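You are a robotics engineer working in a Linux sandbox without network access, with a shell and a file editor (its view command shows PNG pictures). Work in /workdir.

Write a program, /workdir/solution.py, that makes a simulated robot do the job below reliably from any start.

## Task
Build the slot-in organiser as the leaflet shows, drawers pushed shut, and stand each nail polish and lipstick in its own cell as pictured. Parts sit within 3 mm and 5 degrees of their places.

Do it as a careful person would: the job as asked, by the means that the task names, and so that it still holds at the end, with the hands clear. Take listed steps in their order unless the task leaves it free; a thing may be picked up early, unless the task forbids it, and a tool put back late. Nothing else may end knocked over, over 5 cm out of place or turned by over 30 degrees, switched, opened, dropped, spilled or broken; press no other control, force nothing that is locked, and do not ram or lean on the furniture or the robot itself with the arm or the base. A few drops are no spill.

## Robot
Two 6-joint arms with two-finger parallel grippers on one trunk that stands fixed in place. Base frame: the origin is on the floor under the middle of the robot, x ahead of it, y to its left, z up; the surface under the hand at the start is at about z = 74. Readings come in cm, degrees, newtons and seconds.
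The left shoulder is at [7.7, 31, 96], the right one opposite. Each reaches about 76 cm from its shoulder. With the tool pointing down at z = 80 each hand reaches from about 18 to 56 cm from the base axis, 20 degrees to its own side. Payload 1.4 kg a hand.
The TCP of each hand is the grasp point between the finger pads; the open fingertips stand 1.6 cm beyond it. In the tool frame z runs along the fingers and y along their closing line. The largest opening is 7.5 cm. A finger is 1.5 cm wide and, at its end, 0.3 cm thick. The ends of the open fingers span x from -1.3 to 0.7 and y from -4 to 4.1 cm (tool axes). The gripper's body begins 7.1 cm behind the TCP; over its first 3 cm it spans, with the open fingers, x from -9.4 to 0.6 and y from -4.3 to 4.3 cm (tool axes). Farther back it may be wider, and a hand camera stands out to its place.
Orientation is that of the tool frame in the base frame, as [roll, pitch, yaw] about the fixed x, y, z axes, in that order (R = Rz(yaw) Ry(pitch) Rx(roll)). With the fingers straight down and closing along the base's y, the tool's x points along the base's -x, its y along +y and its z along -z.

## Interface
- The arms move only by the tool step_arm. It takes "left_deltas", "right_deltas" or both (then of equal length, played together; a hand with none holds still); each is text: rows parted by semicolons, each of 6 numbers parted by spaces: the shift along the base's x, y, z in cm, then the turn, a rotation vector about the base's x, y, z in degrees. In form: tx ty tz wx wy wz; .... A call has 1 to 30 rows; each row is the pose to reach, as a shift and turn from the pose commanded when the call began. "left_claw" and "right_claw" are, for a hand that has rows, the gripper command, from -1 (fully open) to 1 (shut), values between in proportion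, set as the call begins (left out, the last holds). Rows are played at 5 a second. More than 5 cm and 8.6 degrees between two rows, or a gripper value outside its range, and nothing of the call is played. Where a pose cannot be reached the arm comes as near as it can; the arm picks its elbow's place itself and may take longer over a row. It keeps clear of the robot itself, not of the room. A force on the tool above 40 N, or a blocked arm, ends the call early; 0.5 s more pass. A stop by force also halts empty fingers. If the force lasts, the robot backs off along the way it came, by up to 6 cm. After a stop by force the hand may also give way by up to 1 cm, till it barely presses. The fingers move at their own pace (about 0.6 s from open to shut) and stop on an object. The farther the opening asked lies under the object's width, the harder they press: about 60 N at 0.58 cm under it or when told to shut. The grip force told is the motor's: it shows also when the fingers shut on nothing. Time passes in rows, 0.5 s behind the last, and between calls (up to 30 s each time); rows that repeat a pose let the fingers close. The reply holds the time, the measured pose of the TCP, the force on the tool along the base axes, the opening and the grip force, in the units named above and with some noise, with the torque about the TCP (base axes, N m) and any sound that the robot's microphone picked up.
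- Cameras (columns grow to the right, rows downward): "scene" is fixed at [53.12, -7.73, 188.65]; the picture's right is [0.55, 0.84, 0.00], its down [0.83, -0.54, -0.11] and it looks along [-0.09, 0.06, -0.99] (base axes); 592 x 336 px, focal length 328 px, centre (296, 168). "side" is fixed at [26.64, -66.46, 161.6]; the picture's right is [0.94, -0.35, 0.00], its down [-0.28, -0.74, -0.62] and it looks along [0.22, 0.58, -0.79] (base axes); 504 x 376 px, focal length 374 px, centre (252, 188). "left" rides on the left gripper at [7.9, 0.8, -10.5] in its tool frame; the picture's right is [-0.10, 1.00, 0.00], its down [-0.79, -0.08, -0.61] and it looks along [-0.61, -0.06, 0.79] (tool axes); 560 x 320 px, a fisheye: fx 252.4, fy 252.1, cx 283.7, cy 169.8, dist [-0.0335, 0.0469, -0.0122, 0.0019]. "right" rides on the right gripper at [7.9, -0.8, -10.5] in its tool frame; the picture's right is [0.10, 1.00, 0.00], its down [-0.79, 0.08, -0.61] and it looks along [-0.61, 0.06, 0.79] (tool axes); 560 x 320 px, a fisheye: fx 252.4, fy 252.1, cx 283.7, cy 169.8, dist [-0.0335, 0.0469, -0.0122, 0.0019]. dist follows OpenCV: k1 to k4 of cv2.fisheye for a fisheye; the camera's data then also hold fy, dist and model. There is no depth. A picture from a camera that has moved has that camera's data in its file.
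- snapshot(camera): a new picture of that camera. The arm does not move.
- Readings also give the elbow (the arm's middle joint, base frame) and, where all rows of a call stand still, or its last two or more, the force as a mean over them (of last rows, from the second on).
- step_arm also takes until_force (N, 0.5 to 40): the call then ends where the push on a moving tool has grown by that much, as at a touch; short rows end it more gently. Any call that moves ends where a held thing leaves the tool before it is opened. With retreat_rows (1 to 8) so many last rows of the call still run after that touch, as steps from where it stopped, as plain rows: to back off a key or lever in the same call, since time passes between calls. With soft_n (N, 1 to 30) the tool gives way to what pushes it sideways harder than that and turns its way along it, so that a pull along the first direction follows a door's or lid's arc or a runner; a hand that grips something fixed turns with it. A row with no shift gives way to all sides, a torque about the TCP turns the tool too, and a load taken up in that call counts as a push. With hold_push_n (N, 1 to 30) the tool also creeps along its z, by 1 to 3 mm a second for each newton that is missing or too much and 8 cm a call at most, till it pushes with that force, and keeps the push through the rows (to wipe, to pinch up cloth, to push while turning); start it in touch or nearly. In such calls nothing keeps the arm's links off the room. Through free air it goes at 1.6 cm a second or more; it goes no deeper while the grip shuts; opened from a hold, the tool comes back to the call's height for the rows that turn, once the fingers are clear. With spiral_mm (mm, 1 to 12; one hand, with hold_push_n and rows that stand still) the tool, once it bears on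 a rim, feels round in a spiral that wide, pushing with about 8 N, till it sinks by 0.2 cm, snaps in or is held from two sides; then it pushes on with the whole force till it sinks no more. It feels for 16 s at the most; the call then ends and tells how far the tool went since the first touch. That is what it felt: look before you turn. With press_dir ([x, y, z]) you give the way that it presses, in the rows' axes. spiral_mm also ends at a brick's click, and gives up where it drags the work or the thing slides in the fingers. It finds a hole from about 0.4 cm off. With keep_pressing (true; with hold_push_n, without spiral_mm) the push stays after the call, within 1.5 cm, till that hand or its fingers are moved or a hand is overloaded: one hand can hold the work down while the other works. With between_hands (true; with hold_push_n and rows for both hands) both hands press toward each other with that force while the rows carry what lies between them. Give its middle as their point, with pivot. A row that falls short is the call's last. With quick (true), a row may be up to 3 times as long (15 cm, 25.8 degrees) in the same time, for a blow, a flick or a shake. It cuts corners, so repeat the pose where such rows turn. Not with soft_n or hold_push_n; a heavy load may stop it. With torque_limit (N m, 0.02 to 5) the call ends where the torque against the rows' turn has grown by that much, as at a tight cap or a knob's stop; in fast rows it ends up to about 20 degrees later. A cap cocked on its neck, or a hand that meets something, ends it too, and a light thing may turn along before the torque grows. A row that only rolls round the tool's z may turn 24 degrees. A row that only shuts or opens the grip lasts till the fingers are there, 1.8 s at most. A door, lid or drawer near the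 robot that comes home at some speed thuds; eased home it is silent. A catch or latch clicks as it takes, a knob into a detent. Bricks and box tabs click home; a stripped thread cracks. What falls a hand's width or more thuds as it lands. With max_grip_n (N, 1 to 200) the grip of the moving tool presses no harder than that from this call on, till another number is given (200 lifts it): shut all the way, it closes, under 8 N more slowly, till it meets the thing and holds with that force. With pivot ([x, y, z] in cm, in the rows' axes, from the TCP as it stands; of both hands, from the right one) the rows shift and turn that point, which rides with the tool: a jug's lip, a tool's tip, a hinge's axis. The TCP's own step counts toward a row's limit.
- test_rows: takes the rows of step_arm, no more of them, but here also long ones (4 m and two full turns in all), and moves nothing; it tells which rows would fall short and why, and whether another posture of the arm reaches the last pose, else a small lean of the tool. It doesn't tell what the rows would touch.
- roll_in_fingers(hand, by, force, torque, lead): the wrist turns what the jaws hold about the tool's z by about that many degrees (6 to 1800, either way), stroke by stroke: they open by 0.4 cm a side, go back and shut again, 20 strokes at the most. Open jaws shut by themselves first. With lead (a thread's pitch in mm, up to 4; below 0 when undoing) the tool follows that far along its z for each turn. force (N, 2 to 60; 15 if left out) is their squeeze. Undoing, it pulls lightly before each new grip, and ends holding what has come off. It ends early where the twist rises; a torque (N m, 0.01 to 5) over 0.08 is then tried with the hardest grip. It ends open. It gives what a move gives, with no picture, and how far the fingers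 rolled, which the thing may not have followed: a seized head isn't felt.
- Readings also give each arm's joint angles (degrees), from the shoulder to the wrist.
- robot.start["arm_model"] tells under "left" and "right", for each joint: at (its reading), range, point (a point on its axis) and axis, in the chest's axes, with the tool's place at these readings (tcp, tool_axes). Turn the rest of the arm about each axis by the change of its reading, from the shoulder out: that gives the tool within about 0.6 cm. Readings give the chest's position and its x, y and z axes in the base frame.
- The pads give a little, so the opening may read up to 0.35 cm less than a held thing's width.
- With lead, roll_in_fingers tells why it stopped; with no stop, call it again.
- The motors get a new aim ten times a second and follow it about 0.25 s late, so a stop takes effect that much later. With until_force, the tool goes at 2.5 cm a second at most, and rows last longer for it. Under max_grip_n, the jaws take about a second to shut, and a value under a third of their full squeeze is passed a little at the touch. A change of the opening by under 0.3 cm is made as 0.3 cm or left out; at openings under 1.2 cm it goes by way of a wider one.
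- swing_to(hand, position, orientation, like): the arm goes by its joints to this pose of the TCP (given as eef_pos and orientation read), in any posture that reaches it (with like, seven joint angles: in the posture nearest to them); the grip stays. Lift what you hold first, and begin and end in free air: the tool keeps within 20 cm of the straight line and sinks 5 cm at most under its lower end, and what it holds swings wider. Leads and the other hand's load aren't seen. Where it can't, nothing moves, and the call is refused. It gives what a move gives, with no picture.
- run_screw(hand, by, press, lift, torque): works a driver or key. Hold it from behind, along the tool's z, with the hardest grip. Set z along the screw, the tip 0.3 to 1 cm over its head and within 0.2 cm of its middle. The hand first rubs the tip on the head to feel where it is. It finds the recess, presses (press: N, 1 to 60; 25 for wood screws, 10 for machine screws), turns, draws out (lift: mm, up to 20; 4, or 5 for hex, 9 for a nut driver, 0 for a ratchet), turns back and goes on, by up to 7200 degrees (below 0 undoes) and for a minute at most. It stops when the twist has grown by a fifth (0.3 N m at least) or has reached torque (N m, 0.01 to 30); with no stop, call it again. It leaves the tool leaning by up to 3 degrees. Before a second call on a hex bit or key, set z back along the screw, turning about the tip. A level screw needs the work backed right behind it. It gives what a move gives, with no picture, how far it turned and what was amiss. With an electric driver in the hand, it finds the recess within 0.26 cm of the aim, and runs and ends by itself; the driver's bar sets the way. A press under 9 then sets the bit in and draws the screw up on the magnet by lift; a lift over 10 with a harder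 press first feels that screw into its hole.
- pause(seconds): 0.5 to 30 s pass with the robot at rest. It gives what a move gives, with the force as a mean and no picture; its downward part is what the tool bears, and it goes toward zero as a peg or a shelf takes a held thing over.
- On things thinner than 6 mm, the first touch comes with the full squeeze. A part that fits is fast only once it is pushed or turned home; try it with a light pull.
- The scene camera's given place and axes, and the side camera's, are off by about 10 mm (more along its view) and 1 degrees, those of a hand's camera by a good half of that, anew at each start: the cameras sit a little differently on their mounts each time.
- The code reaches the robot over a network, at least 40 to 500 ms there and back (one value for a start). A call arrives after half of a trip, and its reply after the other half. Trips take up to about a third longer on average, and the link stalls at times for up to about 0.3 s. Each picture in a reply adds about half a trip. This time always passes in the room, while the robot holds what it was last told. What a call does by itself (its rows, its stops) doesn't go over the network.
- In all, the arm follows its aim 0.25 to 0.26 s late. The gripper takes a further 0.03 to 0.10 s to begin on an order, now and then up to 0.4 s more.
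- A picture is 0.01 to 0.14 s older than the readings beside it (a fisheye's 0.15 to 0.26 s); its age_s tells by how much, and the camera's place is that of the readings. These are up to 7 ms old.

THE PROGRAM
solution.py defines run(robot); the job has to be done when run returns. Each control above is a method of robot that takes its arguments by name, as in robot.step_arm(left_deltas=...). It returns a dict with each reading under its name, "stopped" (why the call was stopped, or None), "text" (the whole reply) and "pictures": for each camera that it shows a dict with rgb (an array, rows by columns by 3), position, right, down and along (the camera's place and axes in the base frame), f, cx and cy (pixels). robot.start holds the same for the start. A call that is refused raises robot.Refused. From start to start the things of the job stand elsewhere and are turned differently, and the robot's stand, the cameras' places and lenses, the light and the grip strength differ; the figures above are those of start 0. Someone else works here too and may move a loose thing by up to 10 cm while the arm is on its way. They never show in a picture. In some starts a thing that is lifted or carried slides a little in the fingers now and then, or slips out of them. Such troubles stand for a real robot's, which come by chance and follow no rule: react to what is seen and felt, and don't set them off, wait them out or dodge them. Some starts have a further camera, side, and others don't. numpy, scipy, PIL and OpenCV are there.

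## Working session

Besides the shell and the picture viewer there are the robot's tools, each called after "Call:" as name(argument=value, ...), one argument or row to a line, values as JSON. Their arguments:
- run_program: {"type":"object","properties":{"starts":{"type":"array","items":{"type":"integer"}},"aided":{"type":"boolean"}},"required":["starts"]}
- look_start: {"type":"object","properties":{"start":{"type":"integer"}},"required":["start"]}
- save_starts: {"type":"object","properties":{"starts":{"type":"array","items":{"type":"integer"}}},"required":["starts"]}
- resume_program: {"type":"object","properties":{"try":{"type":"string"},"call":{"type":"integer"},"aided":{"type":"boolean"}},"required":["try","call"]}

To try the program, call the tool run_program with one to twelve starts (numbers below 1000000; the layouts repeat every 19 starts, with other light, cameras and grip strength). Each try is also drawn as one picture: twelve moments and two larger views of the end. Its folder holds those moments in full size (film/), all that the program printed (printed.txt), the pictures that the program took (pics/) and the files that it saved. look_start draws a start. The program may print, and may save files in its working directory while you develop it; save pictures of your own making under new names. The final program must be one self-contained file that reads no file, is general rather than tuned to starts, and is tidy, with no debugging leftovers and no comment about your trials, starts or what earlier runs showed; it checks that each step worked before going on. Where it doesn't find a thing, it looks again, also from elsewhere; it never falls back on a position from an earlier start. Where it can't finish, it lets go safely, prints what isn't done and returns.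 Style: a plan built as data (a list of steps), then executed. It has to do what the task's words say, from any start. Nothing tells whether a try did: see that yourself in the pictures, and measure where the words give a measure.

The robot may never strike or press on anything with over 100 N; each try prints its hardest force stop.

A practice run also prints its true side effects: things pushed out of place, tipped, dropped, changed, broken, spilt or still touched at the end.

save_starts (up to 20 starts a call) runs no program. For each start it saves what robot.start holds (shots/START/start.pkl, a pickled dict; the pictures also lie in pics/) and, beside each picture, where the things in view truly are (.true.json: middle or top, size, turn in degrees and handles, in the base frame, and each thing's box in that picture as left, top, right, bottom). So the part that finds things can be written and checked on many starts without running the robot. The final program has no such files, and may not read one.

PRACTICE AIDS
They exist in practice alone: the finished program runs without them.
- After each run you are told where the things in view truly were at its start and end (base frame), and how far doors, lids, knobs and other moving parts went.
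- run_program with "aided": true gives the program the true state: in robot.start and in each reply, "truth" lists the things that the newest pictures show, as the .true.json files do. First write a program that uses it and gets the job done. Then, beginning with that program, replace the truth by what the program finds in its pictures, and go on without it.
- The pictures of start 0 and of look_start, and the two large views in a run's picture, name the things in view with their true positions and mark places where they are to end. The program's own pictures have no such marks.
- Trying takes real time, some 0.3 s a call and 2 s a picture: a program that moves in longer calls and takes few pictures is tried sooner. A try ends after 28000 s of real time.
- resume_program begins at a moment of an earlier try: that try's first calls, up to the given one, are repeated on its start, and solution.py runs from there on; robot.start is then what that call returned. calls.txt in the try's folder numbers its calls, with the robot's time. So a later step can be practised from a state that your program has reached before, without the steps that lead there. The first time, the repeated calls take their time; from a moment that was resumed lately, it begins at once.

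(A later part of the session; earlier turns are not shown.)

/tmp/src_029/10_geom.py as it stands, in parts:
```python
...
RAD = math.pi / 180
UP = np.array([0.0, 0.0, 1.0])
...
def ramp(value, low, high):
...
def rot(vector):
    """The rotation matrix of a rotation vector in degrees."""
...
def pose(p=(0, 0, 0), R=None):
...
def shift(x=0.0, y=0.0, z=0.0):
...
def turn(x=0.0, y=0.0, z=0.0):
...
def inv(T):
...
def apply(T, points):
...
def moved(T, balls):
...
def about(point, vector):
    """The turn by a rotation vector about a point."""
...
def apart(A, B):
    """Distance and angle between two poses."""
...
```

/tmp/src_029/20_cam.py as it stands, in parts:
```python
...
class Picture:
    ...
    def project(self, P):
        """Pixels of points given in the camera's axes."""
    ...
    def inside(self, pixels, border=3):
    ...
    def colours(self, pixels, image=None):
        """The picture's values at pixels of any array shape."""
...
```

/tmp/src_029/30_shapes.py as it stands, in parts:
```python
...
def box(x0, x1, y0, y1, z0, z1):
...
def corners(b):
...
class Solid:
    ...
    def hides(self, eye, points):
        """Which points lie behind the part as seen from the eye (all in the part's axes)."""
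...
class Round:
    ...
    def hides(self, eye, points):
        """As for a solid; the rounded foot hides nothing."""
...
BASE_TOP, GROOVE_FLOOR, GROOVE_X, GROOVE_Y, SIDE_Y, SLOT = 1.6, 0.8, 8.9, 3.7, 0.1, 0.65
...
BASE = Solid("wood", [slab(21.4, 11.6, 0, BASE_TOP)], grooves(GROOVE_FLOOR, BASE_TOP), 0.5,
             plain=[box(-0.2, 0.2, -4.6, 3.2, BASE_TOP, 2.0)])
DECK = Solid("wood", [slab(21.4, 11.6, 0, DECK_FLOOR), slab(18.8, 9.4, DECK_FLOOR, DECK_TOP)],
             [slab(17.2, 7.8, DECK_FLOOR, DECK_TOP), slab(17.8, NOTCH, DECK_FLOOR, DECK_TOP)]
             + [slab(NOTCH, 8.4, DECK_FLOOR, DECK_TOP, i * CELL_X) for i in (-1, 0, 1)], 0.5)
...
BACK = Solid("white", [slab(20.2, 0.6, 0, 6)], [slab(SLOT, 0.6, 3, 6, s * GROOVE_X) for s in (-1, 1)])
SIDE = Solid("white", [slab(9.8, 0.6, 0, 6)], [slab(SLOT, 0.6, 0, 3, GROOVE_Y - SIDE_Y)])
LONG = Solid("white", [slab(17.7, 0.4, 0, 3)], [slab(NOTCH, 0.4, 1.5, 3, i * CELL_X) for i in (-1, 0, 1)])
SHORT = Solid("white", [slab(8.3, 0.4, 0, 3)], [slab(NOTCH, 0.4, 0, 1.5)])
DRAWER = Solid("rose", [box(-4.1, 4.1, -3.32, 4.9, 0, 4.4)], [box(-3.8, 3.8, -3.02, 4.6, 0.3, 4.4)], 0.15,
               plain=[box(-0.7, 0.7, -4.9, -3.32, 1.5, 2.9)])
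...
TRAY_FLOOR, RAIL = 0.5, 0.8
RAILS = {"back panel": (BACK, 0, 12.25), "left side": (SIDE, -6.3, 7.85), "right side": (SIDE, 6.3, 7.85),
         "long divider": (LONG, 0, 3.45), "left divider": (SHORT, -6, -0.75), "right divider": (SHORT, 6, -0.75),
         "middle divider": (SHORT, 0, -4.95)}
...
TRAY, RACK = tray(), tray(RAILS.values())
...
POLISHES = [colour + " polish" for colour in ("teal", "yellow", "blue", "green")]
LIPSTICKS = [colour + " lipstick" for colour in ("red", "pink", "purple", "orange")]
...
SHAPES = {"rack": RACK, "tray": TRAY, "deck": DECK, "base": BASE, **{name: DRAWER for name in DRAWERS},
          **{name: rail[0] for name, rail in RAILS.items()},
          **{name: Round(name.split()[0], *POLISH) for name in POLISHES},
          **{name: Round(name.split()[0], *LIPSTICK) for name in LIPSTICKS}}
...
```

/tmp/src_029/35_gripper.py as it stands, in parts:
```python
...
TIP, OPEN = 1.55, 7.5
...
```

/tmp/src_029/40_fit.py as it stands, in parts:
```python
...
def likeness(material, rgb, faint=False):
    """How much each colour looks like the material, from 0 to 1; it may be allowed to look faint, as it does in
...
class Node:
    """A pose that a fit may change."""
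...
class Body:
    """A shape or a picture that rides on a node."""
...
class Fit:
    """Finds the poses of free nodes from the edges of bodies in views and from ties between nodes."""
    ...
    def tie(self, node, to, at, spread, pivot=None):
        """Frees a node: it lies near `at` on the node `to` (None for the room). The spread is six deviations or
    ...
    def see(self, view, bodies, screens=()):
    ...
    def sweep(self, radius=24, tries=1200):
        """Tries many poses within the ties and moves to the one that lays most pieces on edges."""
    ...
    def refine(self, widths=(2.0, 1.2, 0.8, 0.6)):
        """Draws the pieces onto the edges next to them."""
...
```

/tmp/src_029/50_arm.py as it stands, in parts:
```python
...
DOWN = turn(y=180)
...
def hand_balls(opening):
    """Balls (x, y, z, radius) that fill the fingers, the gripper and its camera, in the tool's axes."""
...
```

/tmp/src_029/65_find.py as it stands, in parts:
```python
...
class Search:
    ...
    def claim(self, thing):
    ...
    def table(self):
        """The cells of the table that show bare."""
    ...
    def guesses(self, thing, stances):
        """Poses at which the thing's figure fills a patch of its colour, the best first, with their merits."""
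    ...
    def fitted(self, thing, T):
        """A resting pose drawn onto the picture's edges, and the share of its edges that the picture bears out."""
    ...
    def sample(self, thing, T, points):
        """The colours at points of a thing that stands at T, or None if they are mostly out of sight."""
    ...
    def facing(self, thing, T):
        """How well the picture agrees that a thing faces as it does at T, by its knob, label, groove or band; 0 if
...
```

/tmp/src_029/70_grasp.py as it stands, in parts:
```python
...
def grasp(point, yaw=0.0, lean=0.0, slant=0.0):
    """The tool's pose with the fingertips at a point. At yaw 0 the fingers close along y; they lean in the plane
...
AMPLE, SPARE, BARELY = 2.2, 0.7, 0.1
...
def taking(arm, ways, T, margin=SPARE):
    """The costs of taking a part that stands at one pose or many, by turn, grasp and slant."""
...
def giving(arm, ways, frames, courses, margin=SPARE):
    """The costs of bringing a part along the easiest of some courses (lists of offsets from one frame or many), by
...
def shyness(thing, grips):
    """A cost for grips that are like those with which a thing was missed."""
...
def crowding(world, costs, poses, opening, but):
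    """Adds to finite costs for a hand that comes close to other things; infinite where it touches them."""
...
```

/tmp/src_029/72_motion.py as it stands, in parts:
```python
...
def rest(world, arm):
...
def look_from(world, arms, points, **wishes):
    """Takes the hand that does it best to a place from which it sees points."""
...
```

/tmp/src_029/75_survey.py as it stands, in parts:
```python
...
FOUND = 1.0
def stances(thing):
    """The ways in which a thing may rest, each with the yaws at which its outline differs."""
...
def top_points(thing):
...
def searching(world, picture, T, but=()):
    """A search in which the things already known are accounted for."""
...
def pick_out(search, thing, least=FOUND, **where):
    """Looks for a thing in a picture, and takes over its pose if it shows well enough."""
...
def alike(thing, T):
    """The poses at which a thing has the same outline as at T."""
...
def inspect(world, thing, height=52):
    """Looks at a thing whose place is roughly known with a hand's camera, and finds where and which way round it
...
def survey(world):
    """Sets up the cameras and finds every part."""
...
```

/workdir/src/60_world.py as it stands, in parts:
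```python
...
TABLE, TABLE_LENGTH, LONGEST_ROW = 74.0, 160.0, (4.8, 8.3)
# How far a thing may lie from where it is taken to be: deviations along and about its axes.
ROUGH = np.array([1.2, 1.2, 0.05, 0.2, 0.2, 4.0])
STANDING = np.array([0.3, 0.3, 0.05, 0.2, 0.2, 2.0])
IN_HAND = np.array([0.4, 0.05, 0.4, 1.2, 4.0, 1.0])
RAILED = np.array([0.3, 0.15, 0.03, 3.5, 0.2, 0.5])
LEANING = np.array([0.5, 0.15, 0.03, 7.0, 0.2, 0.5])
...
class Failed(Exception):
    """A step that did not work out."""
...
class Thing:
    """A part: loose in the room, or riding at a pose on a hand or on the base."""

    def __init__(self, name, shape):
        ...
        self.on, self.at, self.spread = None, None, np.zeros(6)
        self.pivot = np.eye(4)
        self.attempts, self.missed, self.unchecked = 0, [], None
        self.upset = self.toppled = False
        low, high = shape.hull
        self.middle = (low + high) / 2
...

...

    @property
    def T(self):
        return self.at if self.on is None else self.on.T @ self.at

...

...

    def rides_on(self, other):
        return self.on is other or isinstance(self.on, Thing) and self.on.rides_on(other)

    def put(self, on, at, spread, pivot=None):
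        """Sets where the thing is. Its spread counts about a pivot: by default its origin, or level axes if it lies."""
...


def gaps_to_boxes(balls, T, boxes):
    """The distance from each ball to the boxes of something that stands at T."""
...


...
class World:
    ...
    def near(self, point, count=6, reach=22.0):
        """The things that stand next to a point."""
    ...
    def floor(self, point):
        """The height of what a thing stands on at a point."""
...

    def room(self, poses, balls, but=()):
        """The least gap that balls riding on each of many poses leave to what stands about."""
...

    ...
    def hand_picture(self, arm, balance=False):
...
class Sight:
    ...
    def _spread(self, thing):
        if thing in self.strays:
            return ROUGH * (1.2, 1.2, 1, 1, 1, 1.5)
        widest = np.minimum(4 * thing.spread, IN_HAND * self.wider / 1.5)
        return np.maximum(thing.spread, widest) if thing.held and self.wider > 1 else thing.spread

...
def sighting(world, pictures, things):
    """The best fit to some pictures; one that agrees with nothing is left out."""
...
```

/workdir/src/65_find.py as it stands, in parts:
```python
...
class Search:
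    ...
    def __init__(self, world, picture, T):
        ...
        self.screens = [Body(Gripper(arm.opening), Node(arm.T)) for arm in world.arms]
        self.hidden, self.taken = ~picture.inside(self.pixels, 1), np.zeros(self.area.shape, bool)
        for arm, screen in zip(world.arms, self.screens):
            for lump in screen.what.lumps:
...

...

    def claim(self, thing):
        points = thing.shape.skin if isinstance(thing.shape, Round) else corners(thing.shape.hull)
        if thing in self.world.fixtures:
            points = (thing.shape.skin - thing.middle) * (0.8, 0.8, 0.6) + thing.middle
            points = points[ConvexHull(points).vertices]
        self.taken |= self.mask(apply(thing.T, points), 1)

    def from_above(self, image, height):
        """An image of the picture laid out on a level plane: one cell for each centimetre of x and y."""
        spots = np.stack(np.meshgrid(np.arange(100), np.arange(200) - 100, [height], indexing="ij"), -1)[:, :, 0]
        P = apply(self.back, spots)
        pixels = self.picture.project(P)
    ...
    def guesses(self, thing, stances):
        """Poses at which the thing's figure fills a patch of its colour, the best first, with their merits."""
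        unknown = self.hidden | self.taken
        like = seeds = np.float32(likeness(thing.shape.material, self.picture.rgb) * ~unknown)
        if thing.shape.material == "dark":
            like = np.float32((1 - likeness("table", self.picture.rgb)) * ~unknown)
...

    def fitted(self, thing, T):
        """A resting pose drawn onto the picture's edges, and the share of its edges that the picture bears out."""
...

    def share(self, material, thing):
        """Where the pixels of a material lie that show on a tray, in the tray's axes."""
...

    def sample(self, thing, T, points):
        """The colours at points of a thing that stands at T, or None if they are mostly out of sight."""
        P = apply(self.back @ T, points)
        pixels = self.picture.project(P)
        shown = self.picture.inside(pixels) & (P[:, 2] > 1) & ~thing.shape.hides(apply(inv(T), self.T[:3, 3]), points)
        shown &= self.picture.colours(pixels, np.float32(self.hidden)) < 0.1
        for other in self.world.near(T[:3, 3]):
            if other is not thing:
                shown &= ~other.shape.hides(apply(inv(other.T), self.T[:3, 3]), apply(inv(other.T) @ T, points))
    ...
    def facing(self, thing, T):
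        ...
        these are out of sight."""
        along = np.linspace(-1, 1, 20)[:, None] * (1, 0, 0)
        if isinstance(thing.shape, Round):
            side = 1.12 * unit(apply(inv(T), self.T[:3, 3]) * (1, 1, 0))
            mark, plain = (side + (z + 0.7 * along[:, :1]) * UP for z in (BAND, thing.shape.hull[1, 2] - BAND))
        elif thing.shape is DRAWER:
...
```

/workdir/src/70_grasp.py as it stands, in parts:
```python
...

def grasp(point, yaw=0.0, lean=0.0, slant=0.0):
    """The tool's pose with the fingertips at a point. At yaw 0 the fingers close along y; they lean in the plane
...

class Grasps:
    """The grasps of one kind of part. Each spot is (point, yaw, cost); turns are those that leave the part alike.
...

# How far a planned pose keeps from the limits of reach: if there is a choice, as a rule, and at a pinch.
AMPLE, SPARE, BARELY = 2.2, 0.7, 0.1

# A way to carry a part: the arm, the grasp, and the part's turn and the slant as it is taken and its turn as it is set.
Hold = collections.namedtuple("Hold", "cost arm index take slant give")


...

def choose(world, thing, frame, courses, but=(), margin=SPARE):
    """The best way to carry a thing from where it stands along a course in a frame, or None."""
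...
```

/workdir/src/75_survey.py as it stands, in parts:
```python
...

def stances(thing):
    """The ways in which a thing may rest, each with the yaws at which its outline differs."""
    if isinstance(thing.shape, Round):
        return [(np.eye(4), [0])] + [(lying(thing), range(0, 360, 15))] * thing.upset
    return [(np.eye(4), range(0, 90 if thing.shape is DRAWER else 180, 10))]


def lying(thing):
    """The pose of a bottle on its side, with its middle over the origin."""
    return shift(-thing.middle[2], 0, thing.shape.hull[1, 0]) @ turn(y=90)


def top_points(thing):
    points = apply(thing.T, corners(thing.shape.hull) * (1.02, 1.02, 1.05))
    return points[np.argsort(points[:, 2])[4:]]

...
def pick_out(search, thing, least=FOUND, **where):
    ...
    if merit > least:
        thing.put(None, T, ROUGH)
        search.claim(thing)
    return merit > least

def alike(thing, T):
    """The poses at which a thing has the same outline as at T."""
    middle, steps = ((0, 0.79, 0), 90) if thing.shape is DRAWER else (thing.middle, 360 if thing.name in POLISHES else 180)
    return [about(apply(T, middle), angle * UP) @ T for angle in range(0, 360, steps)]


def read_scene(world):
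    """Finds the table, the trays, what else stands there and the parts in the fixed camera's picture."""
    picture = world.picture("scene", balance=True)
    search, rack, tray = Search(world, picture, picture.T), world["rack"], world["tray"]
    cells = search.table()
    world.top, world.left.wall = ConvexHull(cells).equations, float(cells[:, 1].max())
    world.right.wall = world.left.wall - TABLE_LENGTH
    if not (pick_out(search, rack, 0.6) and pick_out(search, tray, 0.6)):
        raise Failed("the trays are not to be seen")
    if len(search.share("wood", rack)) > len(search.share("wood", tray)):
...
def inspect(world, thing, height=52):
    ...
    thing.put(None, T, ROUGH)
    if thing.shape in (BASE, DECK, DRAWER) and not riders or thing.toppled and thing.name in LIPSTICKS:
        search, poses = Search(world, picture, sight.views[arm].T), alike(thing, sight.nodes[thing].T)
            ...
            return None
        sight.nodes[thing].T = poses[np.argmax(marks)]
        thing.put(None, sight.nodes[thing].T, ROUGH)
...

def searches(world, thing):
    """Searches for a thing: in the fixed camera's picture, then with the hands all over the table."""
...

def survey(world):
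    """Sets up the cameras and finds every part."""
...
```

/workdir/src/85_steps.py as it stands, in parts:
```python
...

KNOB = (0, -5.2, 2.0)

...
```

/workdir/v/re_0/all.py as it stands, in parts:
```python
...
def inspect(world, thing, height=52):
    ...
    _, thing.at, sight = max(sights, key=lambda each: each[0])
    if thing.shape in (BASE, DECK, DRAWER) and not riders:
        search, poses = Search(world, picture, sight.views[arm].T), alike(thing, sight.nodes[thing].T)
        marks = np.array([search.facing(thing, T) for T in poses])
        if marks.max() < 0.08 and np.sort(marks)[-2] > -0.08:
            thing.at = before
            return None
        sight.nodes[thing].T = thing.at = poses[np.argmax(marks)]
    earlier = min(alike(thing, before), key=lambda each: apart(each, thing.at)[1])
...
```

```bash
cd /workdir && for r in 023_start12 024_start1 024_start12 024_start14 024_start18 026_start12 027_start32 027_start35 029_start41 029_start42 029_start44 029_start48; do echo "== $r"; grep -B3 "left the" runs/$r/dev.txt | grep '^    c' | cut -c1-150 | awk '{print $1,$2,$3,$4,$5,$6,$7,$(NF-9),$(NF-8)}' | tail -9 | paste -sd'|' | cut -c1-420; grep "left the" runs/$r/printed.txt | cut -c1-60; done; python3 - <<'E'
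import sys; sys.path.insert(0,'tools')
from rl import *
L=load('runs/029_start48')
for n in range(len(L)-1,0,-1):
    r=L[n][2]
    if 'truth' in r:
        t=r['truth']; t=t['things'] if isinstance(t,dict) else t
        for x in t:
            if 'side' in x['name']: print(x)
        break
E
```

```text
== 023_start12
c20 t48 r n8 at[39.1 -7.4 78.8] off[-0.02 0.11|c21 t49 r n4 at[39.1 -7.3 78.8] off[0.01 0.15|c22 t52 r n8 at[39.0 -7.5 80.5] off[-0.13 -0.12|c23 t57 r n30 at[48.9 -57.1 85.5] stopped in
FAILED 2 base c23 stopped in row 25 (right hand): the held t
== 024_start1
c180 t427 r n4 at[44.6 -39.2 79.4] off[0.06 -0.02|c181 t430 r n8 at[44.5 -39.1 81.0] off[-0.14 0.03|c182 t434 l n18 at[20.9 42.4 102.9] off[-0.00 -0.12|c183 t438 r n30 at[44.7 -38.2 100.1] stopped in
FAILED 8 first drawer c183 stopped in row 8 (right hand): th
== 024_start12
c36 t82 l n5 at[55.5 3.0 77.8] off[-0.45 0.27|c37 t84 l n4 at[55.6 2.9 77.8] off[-0.38 0.17|c38 t86 l n24 at[49.6 3.3 76.2] 7 (left|c39 t87 l n3 at[49.6 3.3 76.1] off[0.00 0.05|c40 t88 l n2 at[49.7 3.7 76.2] off[0.06 0.37|c41 t91 l n10 at[48.4 4.1 81.2] off[-0.24 0.32
FAILED 2 base c41 stopped in row 7 (left hand): the held thi
== 024_start14
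c26 t69 r n5 at[51.5 -11.7 77.3] off[-0.41 -0.16|c27 t71 r n4 at[51.5 -11.6 77.2] off[-0.32 -0.14|c28 t75 r n27 at[40.9 -8.0 76.0] 13 (right|c29 t76 r n3 at[40.8 -8.2 76.0] off[-0.06 -0.11|c30 t78 r n2 at[40.9 -8.2 76.0] off[0.01 -0.12|c31 t80 r n10 at[40.3 -8.4 81.5] off[-0.19 -0.20
FAILED 2 base c31 stopped in row 13 (right hand): the held t
== 024_start18
c51 t108 r n3 at[54.2 -8.3 76.8] off[-0.18 -0.05|c52 t109 r n2 at[54.3 -8.5 76.8] off[-0.12 -0.21|c53 t112 r n10 at[52.3 -9.1 81.6] off[-0.54 0.03|c64 t134 r n5 at[54.8 -8.3 76.5] off[-0.96 -0.18|c65 t136 r n4 at[54.9 -8.3 76.6] off[-0.86 -0.09|c66 t139 r n30 at[53.6 -8.4 76.9] row 10|c67 t140 r n3 at[53.3 -8.4 76.8] off[-0.24 -0.02|c68 t141 r n2 at[53.2 -8.5 76.8] off[-0.31 -0.05|c69 t144 r n10 at[51.3 -9.3 81.7] of
FAILED 2 base c41 stopped in row 6 (right hand): the held th
FAILED 2 base c53 stopped in row 12 (right hand): the held t
FAILED 2 base c69 stopped in row 10 (right hand): the held t
== 026_start12
c125 t255 l n9 at[54.0 40.1 80.3] off[0.08 0.02|c126 t256 l n4 at[53.9 40.1 80.3] off[0.07 0.03|c127 t258 l n8 at[53.9 40.1 82.0] off[-0.01 -0.02|c128 t260 l n22 at[53.7 38.7 90.2] 5 (left
F 5 left side c128 stopped in row 5 (left hand): the held th
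== 027_start32
c520 t1161 r n10 at[45.6 -53.4 81.1] off[-0.22 0.01|c521 t1163 r n4 at[45.7 -53.4 81.2] off[-0.13 0.04|c522 t1165 r n8 at[45.5 -53.2 82.5] off[-0.22 0.22|c523 t1167 r n24 at[52.4 -44.5 85.9] row 5
F 17 teal polish c523 stopped in row 5 (right hand): the hel
== 027_start35
c630 t1178 r n10 at[54.0 -15.9 80.8] off[-0.06 0.04|c631 t1180 r n4 at[54.0 -15.9 80.7] off[-0.08 -0.01|c632 t1182 r n8 at[53.8 -16.0 82.4] off[-0.21 -0.07|c633 t1186 r n30 at[51.9 -14.4 101.0] thud stopped
F 23 purple lipstick c633 stopped in row 10 (right hand): th
== 029_start41
c38 t102 l n4 at[58.3 27.7 80.0] off[-0.39 -0.09|c39 t104 l n8 at[58.3 27.6 81.9] off[0.04 -0.09|c40 t110 r n23 at[21.0 -42.6 103.0] off[0.02 -0.04|c41 t112 l n22 at[57.8 23.8 90.1] 6 (left
F 4 back panel c41 stopped in row 6 (left hand): the held th
== 029_start42
c20 t58 r n8 at[42.0 -13.0 78.9] off[0.04 0.07|c21 t59 r n4 at[42.0 -13.0 78.9] off[0.06 0.09|c22 t62 r n8 at[42.0 -13.0 80.6] off[-0.07 0.02|c23 t65 r n27 at[42.4 -12.8 90.0] row 5|c36 t89 r n8 at[42.7 -9.5 78.8] off[-0.05 -0.08|c37 t91 r n4 at[42.8 -9.4 78.7] off[0.07 -0.01|c38 t93 r n8 at[42.7 -9.5 80.4] off[-0.11 -0.06|c39 t97 r n29 at[48.2 -27.7 91.8] row 13
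F 2 base c23 stopped in row 5 (right hand): the held thing l
F 2 base c39 stopped in row 13 (right hand): the held thing 
== 029_start44
c667 t1258 l n10 at[42.8 56.0 80.7] off[0.11 -0.02|c668 t1260 l n4 at[42.8 56.0 80.7] off[0.08 -0.03|c669 t1262 l n8 at[42.7 56.0 82.4] off[-0.07 0.01|c670 t1267 l n28 at[44.0 12.2 99.7] stopped in
F 21 red lipstick c670 stopped in row 20 (left hand): the he
== 029_start48
c117 t268 l n4 at[53.5 28.0 79.9] off[0.06 0.03|c118 t270 l n8 at[53.3 28.0 81.6] off[-0.07 0.04|c119 t276 r n22 at[20.9 -42.6 103.1] off[-0.06 -0.03|c120 t279 l n23 at[51.0 17.9 88.5] row 7
F 6 right side c120 stopped in row 7 (left hand): the held t
{'name': 'side panel', 'centre': [42.7, 11.5, 77.8], 'size': [9.8, 0.6, 6.0], 'yaw': 0.0, 'tilt': 0, 'foot_top_z': [74.8, 80.8]}
{'name': 'side panel', 'centre': [51.4, 17.9, 76.1], 'size': [9.8, 0.6, 6.0], 'yaw': -88.0, 'tilt': 90, 'foot_top_z': [74.0, 78.2]}
```

```bash
cd /workdir && cp -r src /tmp/src_c13 && cat tools/ed.py && grep -n "toppled\|upset\|LYING\|\.ways\b" src/*.py | cut -c1-110 | wc -l && python3 tools/mont.py v/a.png 1 2 0 runs/029_start41/film/$(ls runs/029_start41/film | tail -1) runs/029_start48/film/$(ls runs/029_start48/film | tail -1); ls runs/029_start41/film
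```

```text
def _p(f): return '/workdir/'+(f if '/' in f else 'src/%s.py'%f)
def sub(f,a,b):
    f=_p(f); s=open(f).read(); assert s.count(a)==1,(f,s.count(a),a); open(f,'w').write(s.replace(a,b))
def between(f,a,b,new):
    """replaces from the start of a up to the start of b (b=None: end)"""
    f=_p(f); s=open(f).read(); assert s.count(a)==1,(f,s.count(a),a); i=s.index(a); j=len(s) if b is None else s.index(b,i+1)
    open(f,'w').write(s[:i]+new+s[j:])
25
00_0s.png
01_7s.png
02_24s.png
03_48s.png
04_71s.png
05_83s.png
06_100s.png
07_116s.png
08_145s.png
09_166s.png
10_212s.png
11_237s.png
```

View /workdir/v/a.png

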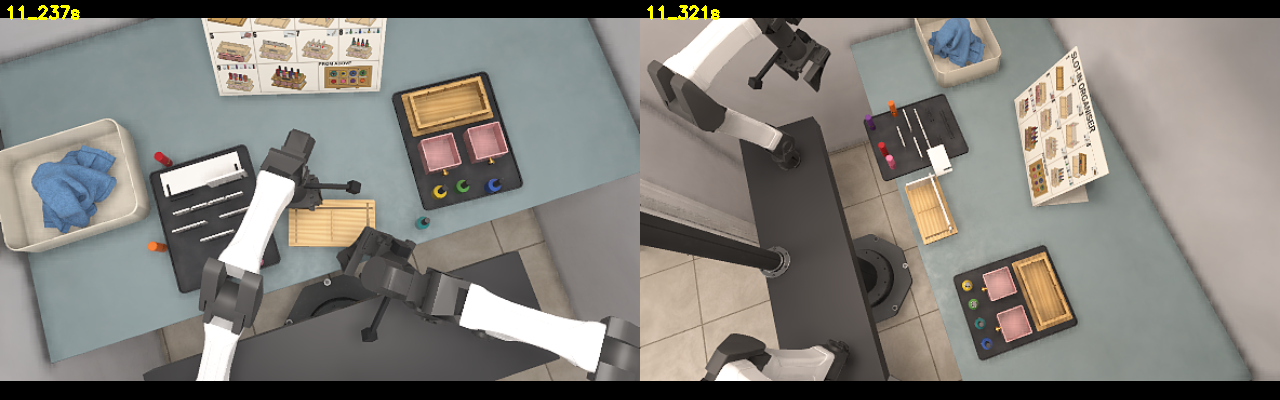

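```bash
cd /workdir && cat > /tmp/e1.py <<'E'
exec(open('/workdir/tools/ed.py').read())
# ---- world
sub('60_world','''ROUGH = np.array([1.2, 1.2, 0.05, 0.2, 0.2, 4.0])
''','''ROUGH = np.array([1.2, 1.2, 0.05, 0.2, 0.2, 4.0])
FALLEN = np.array([1.0, 1.0, 1.0, 9.0, 9.0, 6.0])
ALOFT = np.array([0.7, 0.7, 0.7, 3.0, 3.0, 3.0])
''')
sub('60_world','''    """A part: loose in the room, or riding at a pose on a hand or on the base."""
''','''    """A part: loose in the room, or riding at a pose on a hand or on another part. One that is upset may lie in any way."""
''')
sub('60_world','''        self.pivot = np.eye(4)
        self.attempts, self.missed, self.unchecked = 0, [], None
        self.upset = self.toppled = False
''','''        self.pivot, self.ways, self.upset = np.eye(4), GRASPS.get(shape), False
        self.attempts, self.missed, self.unchecked = 0, [], None
''')
between('60_world','''    @property
    def ways(self):''','    def rides_on','')
between('60_world','    def put(self, on, at, spread, pivot=None):','def gaps_to_boxes','''    def put(self, on, at, spread, pivot=None, ways=None):
        """Sets where the thing is. Its spread counts about a pivot: the spot at which a hand holds it in one of some
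        ways, else its origin, or level axes in its middle if it is upset."""
        self.on, self.at, self.spread, self.ways = on, np.array(at), np.array(spread, float), ways or GRASPS.get(self.shape)
        self.upset &= on is None
        self.pivot = pivot if self.held else pose(self.middle, at[:3, :3].T) if self.upset else np.eye(4)

    def doubt(self, spread):
        """Widens the spread of a loose thing, which may have been moved a little."""
        if self.on is None:
            self.spread = np.maximum(self.spread, ALOFT / 2.5 if self.upset else spread)


''')
sub('60_world','''            return ROUGH * (1.2, 1.2, 1, 1, 1, 1.5)
''','''            return FALLEN if thing.upset else ROUGH * (1.2, 1.2, 1, 1, 1, 1.5)
''')
# ---- find
sub('65_find','''        self.hidden, self.taken = ~picture.inside(self.pixels, 1), np.zeros(self.area.shape, bool)
''','''        self.hidden = ~picture.inside(self.pixels, 1)
        self.taken, self.owned = np.zeros((2, *self.area.shape), bool)
''')
between('65_find','    def claim(self, thing):','    def from_above','''    def claim(self, thing):
        """Marks the pixels that a known thing may cover as taken, and those that have its colour too as owned."""
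        points = thing.shape.skin if isinstance(thing.shape, Round) else corners(thing.shape.hull)
        if thing in self.world.fixtures:
            points = (thing.shape.skin - thing.middle) * (0.8, 0.8, 0.6) + thing.middle
            points = points[ConvexHull(points).vertices]
        mask = self.mask(apply(thing.T, points), 1)
        self.taken |= mask
        self.owned[mask] |= likeness(thing.shape.material, self.picture.rgb[mask]) > 0.2

''')
sub('65_find','''        unknown = self.hidden | self.taken
        like = seeds = np.float32(likeness(thing.shape.material, self.picture.rgb) * ~unknown)
''','''        like = likeness(thing.shape.material, self.picture.rgb)
        unknown = self.hidden | self.taken & (self.owned | (like < 0.5) | (not thing.upset))
        like = seeds = np.float32(like * ~unknown)
''')
between('65_find','    def fitted(self, thing, T):','    def share','''    def fitted(self, thing, T, others=()):
        """A pose drawn onto the edges in this picture and in those of other searches, and the share of its edges
        that they bear out."""
        node, fit = Node(T), Fit()
        fit.tie(node, None, T, FALLEN if thing.upset else [0.6, 0.6, 0.02, 0.1, 0.1, 5], pose(thing.middle, T[:3, :3].T))
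        for search in (self, *others):
            view = Body(search.picture, Node(search.T))
            fit.see(view, [Body(thing.shape, node)], search.screens)
            if search is not self:
                fit.tie(view.node, None, search.T, [0.15, 0.15, 0.15, 0.3, 0.3, 0.3])
        fit.sweep(*(20, 600) if thing.upset else (8, 300)).refine()
        return node.T, fit.support()[0]

    def finds(self, thing, stances, near=None, within=1e3, others=()):
        """Poses for a thing, each with its merit (2 at best)."""
        tried = []
        for merit, T in self.guesses(thing, stances):
            if merit < 0.3 or len(tried) > 3 + 10 * thing.upset:
                break
            middle = apply(T, thing.middle)
            close = near is None or np.linalg.norm(middle[:2] - near[:2]) < within
            if close and all(max(apart(T, U) / np.array([2, 25])) > 1 for U in tried):
                tried.append(T)
                rise = (self.world.floor(middle) - TABLE) * (thing.shape.material != "dark")
                T, support = self.fitted(thing, pose((middle - self.T[:3, 3]) * rise / (middle[2] - self.T[2, 3])) @ T, others)
                yield merit + support - (self.world.implausible(thing, T) if thing.upset else 0), T

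    def find(self, thing, stances, **where):
        """The best of them, or None."""
        return max(self.finds(thing, stances, **where), key=lambda each: each[0], default=None)

''')
between('65_find','    def sample(self, thing, T, points):','        for other in self.world.near','''    def sample(self, thing, T, points):
        """The colours at points of a thing that stands at T, or None if they are mostly out of sight. A knob cannot
        be told from what stands behind it."""
        P = apply(self.back @ T, points)
        pixels = self.picture.project(P)
        shown = self.picture.inside(pixels) & (P[:, 2] > 1) & ~thing.shape.hides(apply(inv(T), self.T[:3, 3]), points)
        shown &= self.picture.colours(pixels, np.float32(self.hidden | self.taken & (thing.shape is DRAWER))) < 0.1
''')
sub('65_find','''        along = np.linspace(-1, 1, 20)[:, None] * (1, 0, 0)
''','''        along = np.linspace(-1, 1, 20)[:, None] * (1, 0, 0)
        if thing.name in [*RAILS, *POLISHES]:
            return 0.0
''')
sub('60_world','''    def room(self, poses, balls, but=()):''','''    def implausible(self, thing, T):
        """How far a thing at a pose would sink into others or float over them, from 0 to 1."""
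        gap = self.gaps(moved(T, thing.balls), [thing] + self.fixtures).min()
        return ramp(-gap, 0.4, 2.0) + ramp(gap, 1.0, 4.0)

    def room(self, poses, balls, but=()):''')
# ---- grasps
between('70_grasp','class Grasps:','# How far a planned pose keeps','''def spot(point, facing=(0, 0, 0), cost=0.0):
    """A place for the fingertips, with its cost: the hand comes down along its z and closes along its y."""
    return pose(point, rot(facing)), cost


class Grasps:
    """The grasps of one kind of part at some spots; turns are those that leave the part alike. Fingers that slant turn
    the part as they shut, which may press its far edge down by no more than the dip. Grounded fingertips stand on
    their spot with their lowest corner."""

    def __init__(self, shape, spots, width, opening, slant=0, turns=(0,), ease=1.0, dip=np.inf, grounded=False, apart=5):
        self.width, self.opening = width, opening
        bulk, fingers = (hand_balls(opening)[(hand_balls(opening)[:, 3] > 1) == big] for big in (True, False))
        rows = [(at @ shift(z=0.65 * grounded * abs(math.sin(lean * RAD))), flip, lean, cost + (lean / 18) ** 2)
                for at, cost in spots for flip in (0, 180)[:1 + (len(turns) < 3)] for lean in range(-40, 41, apart)]
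        rows = [row for row in rows if gaps_to_boxes(moved(grasp(*row[:3]), bulk), np.eye(4), shape.boxes).min() > 0.6]
        slants = np.linspace(-slant, slant, 9 if slant else 1)
        self.spots, self.costs = np.array([row[0] for row in rows]), np.array([row[3] for row in rows])
        self.held = np.array([grasp(*row[:3]) for row in rows])
        self.taken = np.array([[grasp(*row[:3], angle) for angle in slants] for row in rows])
        gaps = [[gaps_to_boxes(moved(T, fingers), np.eye(4), shape.boxes).min() for T in row] for row in self.taken]
        dips = np.array([[-apply(T @ inv(held), corners(shape.hull))[:, 2].min() for T in row]
                         for held, row in zip(self.held, self.taken)])
        self.slant_costs = np.where(dips > dip, np.inf, (slants / 7) ** 2 / ease + 6 * ramp(np.array(gaps), 0.1, -0.4))
        self.turns = np.array([turn(z=angle) for angle in turns])


def along_top(xs, z):
    return [spot((x, 0, z), cost=0.15 * abs(x)) for x in xs]


def flat_rescues(shape, xs, turns=(0,)):
    """A flat part is pinched across its height from either face, or by its faces from below or at an end."""
    length, thick, height = np.ptp(shape.hull, axis=0)
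    edges = [spot((x, side * deep, height / 2), (90 * side, 0, 0), cost + 0.2 * (length / 2 - abs(x)))
             for x in xs for side in (-1, 1) for deep, cost in ((thick / 2, 1), (thick / 2 + 0.7, 0))]
    faces = [spot((x, 0, 1.1), (0, 180, 0)) for x in xs]
    faces += [spot((side * (length / 2 - 0.9), 0, height / 2), (0, 90 * side, 0)) for side in (-1, 1)]
    return [Grasps(shape, edges, height, min(OPEN, height + 1.6), 0, turns, grounded=True, apart=8),
            Grasps(shape, faces, thick, thick + 1.6, 12, turns, apart=10)]


def round_rescue(shape, heights, width, beyond):
    """A bottle is pinched from the side, with the fingertips a little beyond its axis."""
    spots = [spot((-side * beyond, 0, z), (0, 90 * side, 0)) for z in heights for side in (-1, 1)]
    return Grasps(shape, spots, width, width + 1.1, 0, range(0, 360, 10), grounded=True, apart=10)


# The base is held by the lip outside a groove, with one finger in that groove.
LIPS = [spot((x, 5.04, GROOVE_FLOOR), cost=0.1 * abs(x)) for x in (-6, 0, 6)]
LIPS += [spot((x, y, GROOVE_FLOOR), (0, 0, 90), 0.6) for x in (-10.24, 10.24) for y in (-2.5, 1)]
BOTH_WAYS, ALL_ROUND = (0, 180), range(0, 360, 15)
GRASPS = {
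    BACK: Grasps(BACK, along_top((-6, -3, 0, 3, 6), 4.0), 0.6, 3.0, 12, BOTH_WAYS),
    SIDE: Grasps(SIDE, along_top((-2.5, 0, 1.2), 4.0), 0.6, 3.0, 12),
    LONG: Grasps(LONG, along_top((-6.5, -2.2, 2.2, 6.5), 1.8), 0.4, 2.5, 12, BOTH_WAYS),
    SHORT: Grasps(SHORT, along_top((-2.1, 2.1), 1.9), 0.4, 2.5, 12, BOTH_WAYS),
    DECK: Grasps(DECK, [spot((x, -4.3, 1.7), cost=0.4 * abs(x)) for x in (-2.2, 0, 2.2)], 0.8, 3.2, 36, ease=6, dip=1.7),
    DRAWER: Grasps(DRAWER, [spot((0, -3.17, 3.15))], 0.3, 2.8, 24, ease=3, dip=1.7),
    BASE: Grasps(BASE, LIPS, 1.6, 2.4, 8, grounded=True),
    RACK: Grasps(RACK, [spot((0, RAILS["middle divider"][2], TRAY_FLOOR))], 1.4, 3.0, 16),
    **{SHAPES[name]: Grasps(SHAPES[name], along_top([0], 5.8), 1.48, 3.6, 0, ALL_ROUND) for name in POLISHES},
    **{SHAPES[name]: Grasps(SHAPES[name], along_top([0], 5.2), 2.2, 4.0, 0, ALL_ROUND) for name in LIPSTICKS}}

# Further grasps for parts that have fallen; they do not serve at the part's place.
RESCUES = {
    BACK: flat_rescues(BACK, (-7.5, -4, 0, 4, 7.5), BOTH_WAYS), SIDE: flat_rescues(SIDE, (-3.8, 2.2)),
    LONG: flat_rescues(LONG, (-7.5, -2.2, 2.2, 7.5), BOTH_WAYS), SHORT: flat_rescues(SHORT, (-3.2, 3.2), BOTH_WAYS),
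    DECK: [], DRAWER: [],
    **{SHAPES[name]: [round_rescue(SHAPES[name], [1.8], 3.06, 0.6), round_rescue(SHAPES[name], [6.4], 1.48, 0.6)]
       for name in POLISHES},
    **{SHAPES[name]: [round_rescue(SHAPES[name], [1.4, 5.6], 2.2, 0.6)] for name in LIPSTICKS}}

''')
between('70_grasp','def grasp(point','def spot(','''def grasp(at, yaw=0.0, lean=0.0, slant=0.0):
    """The tool's pose with the fingertips at a pose. At yaw 0 the fingers close along y; they lean in the plane
    of their pads and slant out of it."""
    return at @ turn(z=yaw) @ turn(x=slant) @ turn(y=lean) @ DOWN @ shift(z=-TIP)


''')
sub('70_grasp','''# A way to carry a part: the arm, the grasp, and the part's turn and the slant as it is taken and its turn as it is set.
Hold = collections.namedtuple("Hold", "cost arm index take slant give")
''','''# A way to carry a part: the arm, the grasp, and the part's turn and the slant as it is taken and its turn as it is set.
Hold = collections.namedtuple("Hold", "cost arm ways index take slant give")
''')
between('70_grasp','def choose(world',None,'''def cheapest(arm, ways, take, give):
    """The hold with the least sum of the costs of taking and giving."""
    total = take.min((0, 2)) + give.min(0) + ways.costs
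    index = np.argmin(total)
    turned, slant = np.unravel_index(np.argmin(take[:, index]), take[:, index].shape)
    return Hold(total[index], arm, ways, index, ways.turns[turned], slant, ways.turns[np.argmin(give[:, index])])


def best_of(holds):
    return min((hold for hold in holds if np.isfinite(hold.cost)), key=lambda hold: hold.cost, default=None)


def choose(world, thing, frame, courses, but=(), margin=SPARE):
    """The best way to carry a thing from where it stands along a course in a frame, or None."""
    ways, holds, but = GRASPS[thing.shape], [], [thing, *but]
    grips = ways.turns[:, None, None] @ ways.taken
    for arm in world.arms:
        take = taking(arm, ways, thing.T, margin) + shyness(thing, grips)
        give = giving(arm, ways, frame, courses, margin)
        rough = take.min((0, 2)) + give.min(0) + ways.costs
        idle = np.argsort(rough)[min(40, np.isfinite(rough).sum()):]
        take[:, idle], give[:, idle] = np.inf, np.inf
        for back in (0, 4):
            take = crowding(world, take, thing.T @ grips @ shift(z=-back), ways.opening, but)
        for at in (courses[0][0], courses[0][-1]):
            give = crowding(world, give, frame @ at @ ways.turns[:, None] @ ways.held, ways.width + 1.2, but)
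        holds.append(cheapest(arm, ways, take, give))
    return best_of(holds)


def choose_rescue(world, thing, T, but=()):
    """The best way to take up a thing that lies at a pose, or None. The fingertips may end on what it lies on."""
    holds = []
    for arm, ways in itertools.product(world.arms, [GRASPS[thing.shape]] + RESCUES[thing.shape]):
        grips = ways.turns[:, None, None] @ ways.taken
        take = taking(arm, ways, T, 2 * BARELY) + shyness(thing, grips) + 4 * (1 + (T @ grips)[..., 2, 2])
        for back in (0.35, 3, 6):
            take = crowding(world, take, T @ grips @ shift(z=-back), ways.opening, [thing, *but])
        holds.append(cheapest(arm, ways, take, np.zeros((1, len(ways.costs)))))
    return best_of(holds)
''')
sub('85_steps','KNOB = (0, -5.2, 2.0)','KNOB = shift(0, -5.2, 2.0)')
# ---- survey
between('75_survey','def stances(thing):','def top_points','''def stances(thing):
    """The ways in which a thing may rest, each with the yaws at which its outline differs."""
    if isinstance(thing.shape, Round):
        return [(np.eye(4), [0])] + [(resting_on(thing, turn(y=90)), range(0, 360, 15))] * thing.upset
    if thing.name in RAILS:
        return [(resting_on(thing, turn(x=roll)), range(0, 180, 12)) for roll in (0, 30, 60, 90, 120, 150)]
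    return [(np.eye(4), range(0, 90 if thing.shape is DRAWER else 180, 10))]


def resting_on(thing, turned):
    """The pose of a thing that is turned and rests on the ground, with its middle over the origin."""
    return pose(-np.r_[apply(turned, thing.middle)[:2], apply(turned, corners(thing.shape.hull))[:, 2].min()]) @ turned


''')
sub('75_survey','''        thing.put(None, T, ROUGH)
        search.claim(thing)''','''        thing.put(None, T, FALLEN if thing.upset else ROUGH)
        search.claim(thing)''')
between('75_survey','def alike(thing, T):','def read_scene','''def alike(thing, T):
    """The poses at which a thing has much the same outline as at T."""
    if thing.shape is DRAWER:
        return [T @ about((0, 0.79, 0), angle * UP) for angle in range(0, 360, 90)]
    axes = np.eye(3) if thing.name in RAILS else [UP] if thing.shape in (BASE, DECK, RACK) else [(1, 0, 0)] * thing.upset
    return [T] + [T @ about(thing.middle, 180 * np.array(axis)) for axis in axes]


def decisive(marks):
    """Whether the marks of how a thing may face leave one way only."""
    second, first = np.sort(marks)[-2:]
    return second < 0.08 < first or second < -0.08


''')
between('75_survey','''    if thing.shape in (BASE, DECK, DRAWER) and not riders or''','        sight.nodes[thing].T = poses','''    if thing.shape in (BASE, DECK, DRAWER) and not riders:
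        search, poses = searching(world, picture, sight.views[arm].T, but=[thing]), alike(thing, sight.nodes[thing].T)
        marks = np.array([search.facing(thing, T) for T in poses])
        if not decisive(marks):
            thing.put(None, before, ROUGH)
            return None
''')
between('75_survey','def searches(world, thing):','def survey(world)','''def search_from(world, thing, points, **wishes):
    """A search for a thing in the picture of a free hand that looks at points, and is placed by what else it sees."""
    arm = look_from(world, [arm for arm in world.arms if not arm.holds], points, **wishes)
    picture, before, thing.at = world.hand_picture(arm), thing.at, None
    sighting(world, {arm: picture}, world.near(points.mean(0), 9, 30)).adopt()
    thing.at = before
    return searching(world, picture, arm.T @ arm.mount, but=[thing])


def examine(world, thing):
    """Finds how an upset thing lies near where it is taken to be, from pictures taken at several heights. Tells whether
    it shows there."""
    views = []
    for height in (72, 42, 57, 30, 80):
        views.append(search_from(world, thing, top_points(thing), far=26 if views else 32, height=height))
        found = [each for view in views[-2:] for each in view.finds(thing, stances(thing), thing.centre, 25, set(views) - {view})]
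        merit, T = max(found, key=lambda each: each[0], default=(0, None))
        if merit < FOUND:
            if len(views) > 1:
                return False
            continue
        poses, shares = zip(*(views[-1].fitted(thing, U, views[:-1]) for U in alike(thing, T)))
        marks = np.array([sum(view.facing(thing, U) for view in views) for U in poses])
        best = np.argmax(shares + np.clip(marks, -0.3, 0.3))
        thing.put(None, poses[best], ALOFT / 2.5)
        if len(views) > 1 and shares[best] > 0.5 and (thing.name in [*RAILS, *POLISHES] or decisive(marks)):
            return True
    return False


def searches(world, thing):
    """Searches for a thing: in the fixed camera's picture, then with the hands all over the table."""
    for arm in world.arms:
        if not arm.holds:
            rest(world, arm)
    picture = world.picture("scene")
    yield searching(world, picture, pose(world.scene_shift) @ picture.T, but=[thing])
    spots = np.array([(x, y, TABLE + 2) for x in (36, 56) for y in range(-60, 61, 20)])
    for point in sorted(spots, key=lambda each: 0 if thing.at is None else np.linalg.norm(each - thing.centre)):
        try:
            yield search_from(world, thing, point + corners(box(-8, 8, -8, 8, 0, 0)), far=32, height=60)
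        except NoWay:
            continue


def locate(world, thing):
    """Finds a loose thing: near where it is taken to be, or else anywhere. Gives the search that showed it."""
    def close_look(*heights):
        if thing.upset:
            return examine(world, thing)
        return next(filter(None, (inspect(world, thing, height) for height in heights)), None)

    found = thing.at is not None and close_look(52, 35, 70)
    for search in () if found else searches(world, thing):
        found = pick_out(search, thing) and close_look(52, 35)
        if found:
            break
    if not found:
        raise Failed(f"the {thing.name} is nowhere to be seen")
    return found


''')
E
python3 /tmp/e1.py && python3 - <<'E'
import pickle,sys
sys.path.insert(0,'/workdir/tools')
E
sed -n 1,60p tools/mock.py | cut -c1-170 | head -50
```

```text
"""mock.py state_file... : plays the plan with ideal kinematics and no pictures"""
import sys,os,time,traceback,glob
sys.path.insert(0,'/workdir/tools')
os.makedirs('/tmp/mock%d'%os.getpid(),exist_ok=True)
files=[os.path.abspath(f) for f in sys.argv[1:] if not f.startswith('-')]; V='-v' in sys.argv
os.chdir('/tmp/mock%d'%os.getpid())
for _f in sorted(glob.glob('/workdir/src/*.py'))+['/workdir/tools/devlog.py','/workdir/tools/devkit.py']: exec(compile(open(_f).read(),_f,'exec'))
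class Rb: n=0; t=0; pics=0
def play(self,arm,readings,push=(0,0,0),spot=(0,0,0),rest=0,claw=None,nudges=()):
    sl=arm.slack(np.array(readings)).min()
    if sl<-0.05: note('UNREACHABLE %.1f'%sl)
    for T in [arm.aim]+list(readings): pass
    gap=between_arms(self,arm,[arm.true(T) for T in readings[::2]]).min()
    if gap<4: note('ARMS %.1f'%gap)
    g=min(self.gaps(arm.balls(arm.true(T),arm.opening),[x for x in self.known() if x.name==getattr(self,'target',None)]).min() for T in readings)
    if g<0.05 and not any(fr.name=='drag' for fr in traceback.extract_stack()):
        B=np.vstack([arm.balls(arm.true(T),arm.opening) for T in readings]); who=min([(gaps_to_boxes(B,x.T,x.shape.boxes).min(),x.name,B[np.argmin(gaps_to_boxes(B,x.T,x.s
        note('HAND %.1f %s r%.1f'%(g,*who[1:]))
    arm.aim=arm.read=readings[-1]; arm.joints=arm.solve(arm.read)[0]
    self.robot.n+=1; self.robot.t+=0.2*(len(readings)+rest)+0.8
def grip(self,arm,opening):
    arm.opening=opening or (GRASPS[self[self.target].shape].width if self.target else 0)
    if not opening and NOW[0]=='push_shut': arm.opening=0.0
class Seen:
    def adopt(s): return s
    def sure(s,*a,**k): return True
def look(self,arms,things,**k):
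    self.robot.pics+=len(arms); NOW[2]=max(NOW[2],len(arms)); return Seen()
World.play,World.grip,World.look=play,grip,look
_reach=reach_for
def reach_for(world,arm,thing,grip,**k):
    world.target=thing.name; note('%s:%s'%(arm.name[0],short(thing.name))+'(%.0f)'%(180-tilt_of(thing.T@grip))*V,1); return _reach(world,arm,thing,grip,**k)
NOW=['',[],0]
def note(s,plain=0):
    if not plain: s='<%s@%s>'%(s,next(fr.name for fr in traceback.extract_stack()[::-1] if fr.name not in('note','play','move','glide','relax')))
    if s not in NOW[1] or plain: NOW[1].append(s)
for fn in files:
    w=undump(Rb(),open(fn).read().split('\n')[1]); out=[]; t0=time.process_time(); w.target=None; w.rack_home=w['rack'].T
    for k,s in list(enumerate(PLAN))[1:]:
        NOW[:]=s.action.__name__,[],0; t=time.process_time()
        try: s.action(w,*map(w.things.get,s.things))
        except Failed as e: out.append('FAILED %d %s %s %s'%(k,s.things,NOW[1],e)); open('/workdir/v/mock_fail.txt','w').write('0\n'+dump(w)); break
        if s.action is choose_site: NOW[1].append('site(%.0f,%.0f|%.0f) pull %.1f'%(*w.site[:2,3],yaw_of(w.site),apart(w.rack_near,w.rack_home)[0]))
        if s.action is fit_in and NOW[2]<2: NOW[1].append('alone')
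        if V or any(x[0] in '<sa' for x in NOW[1]) or len(NOW[1])>1: out.append('%d:'%k+' '.join(NOW[1])+(' %.0fs'%(time.process_time()-t) if V else ''))
    print(fn.split('/')[-2],'calls',w.robot.n,'pics',w.robot.pics,'t %.0f cpu %.0f'%(w.robot.t,time.process_time()-t0),' | '.join(out),flush=True)
```

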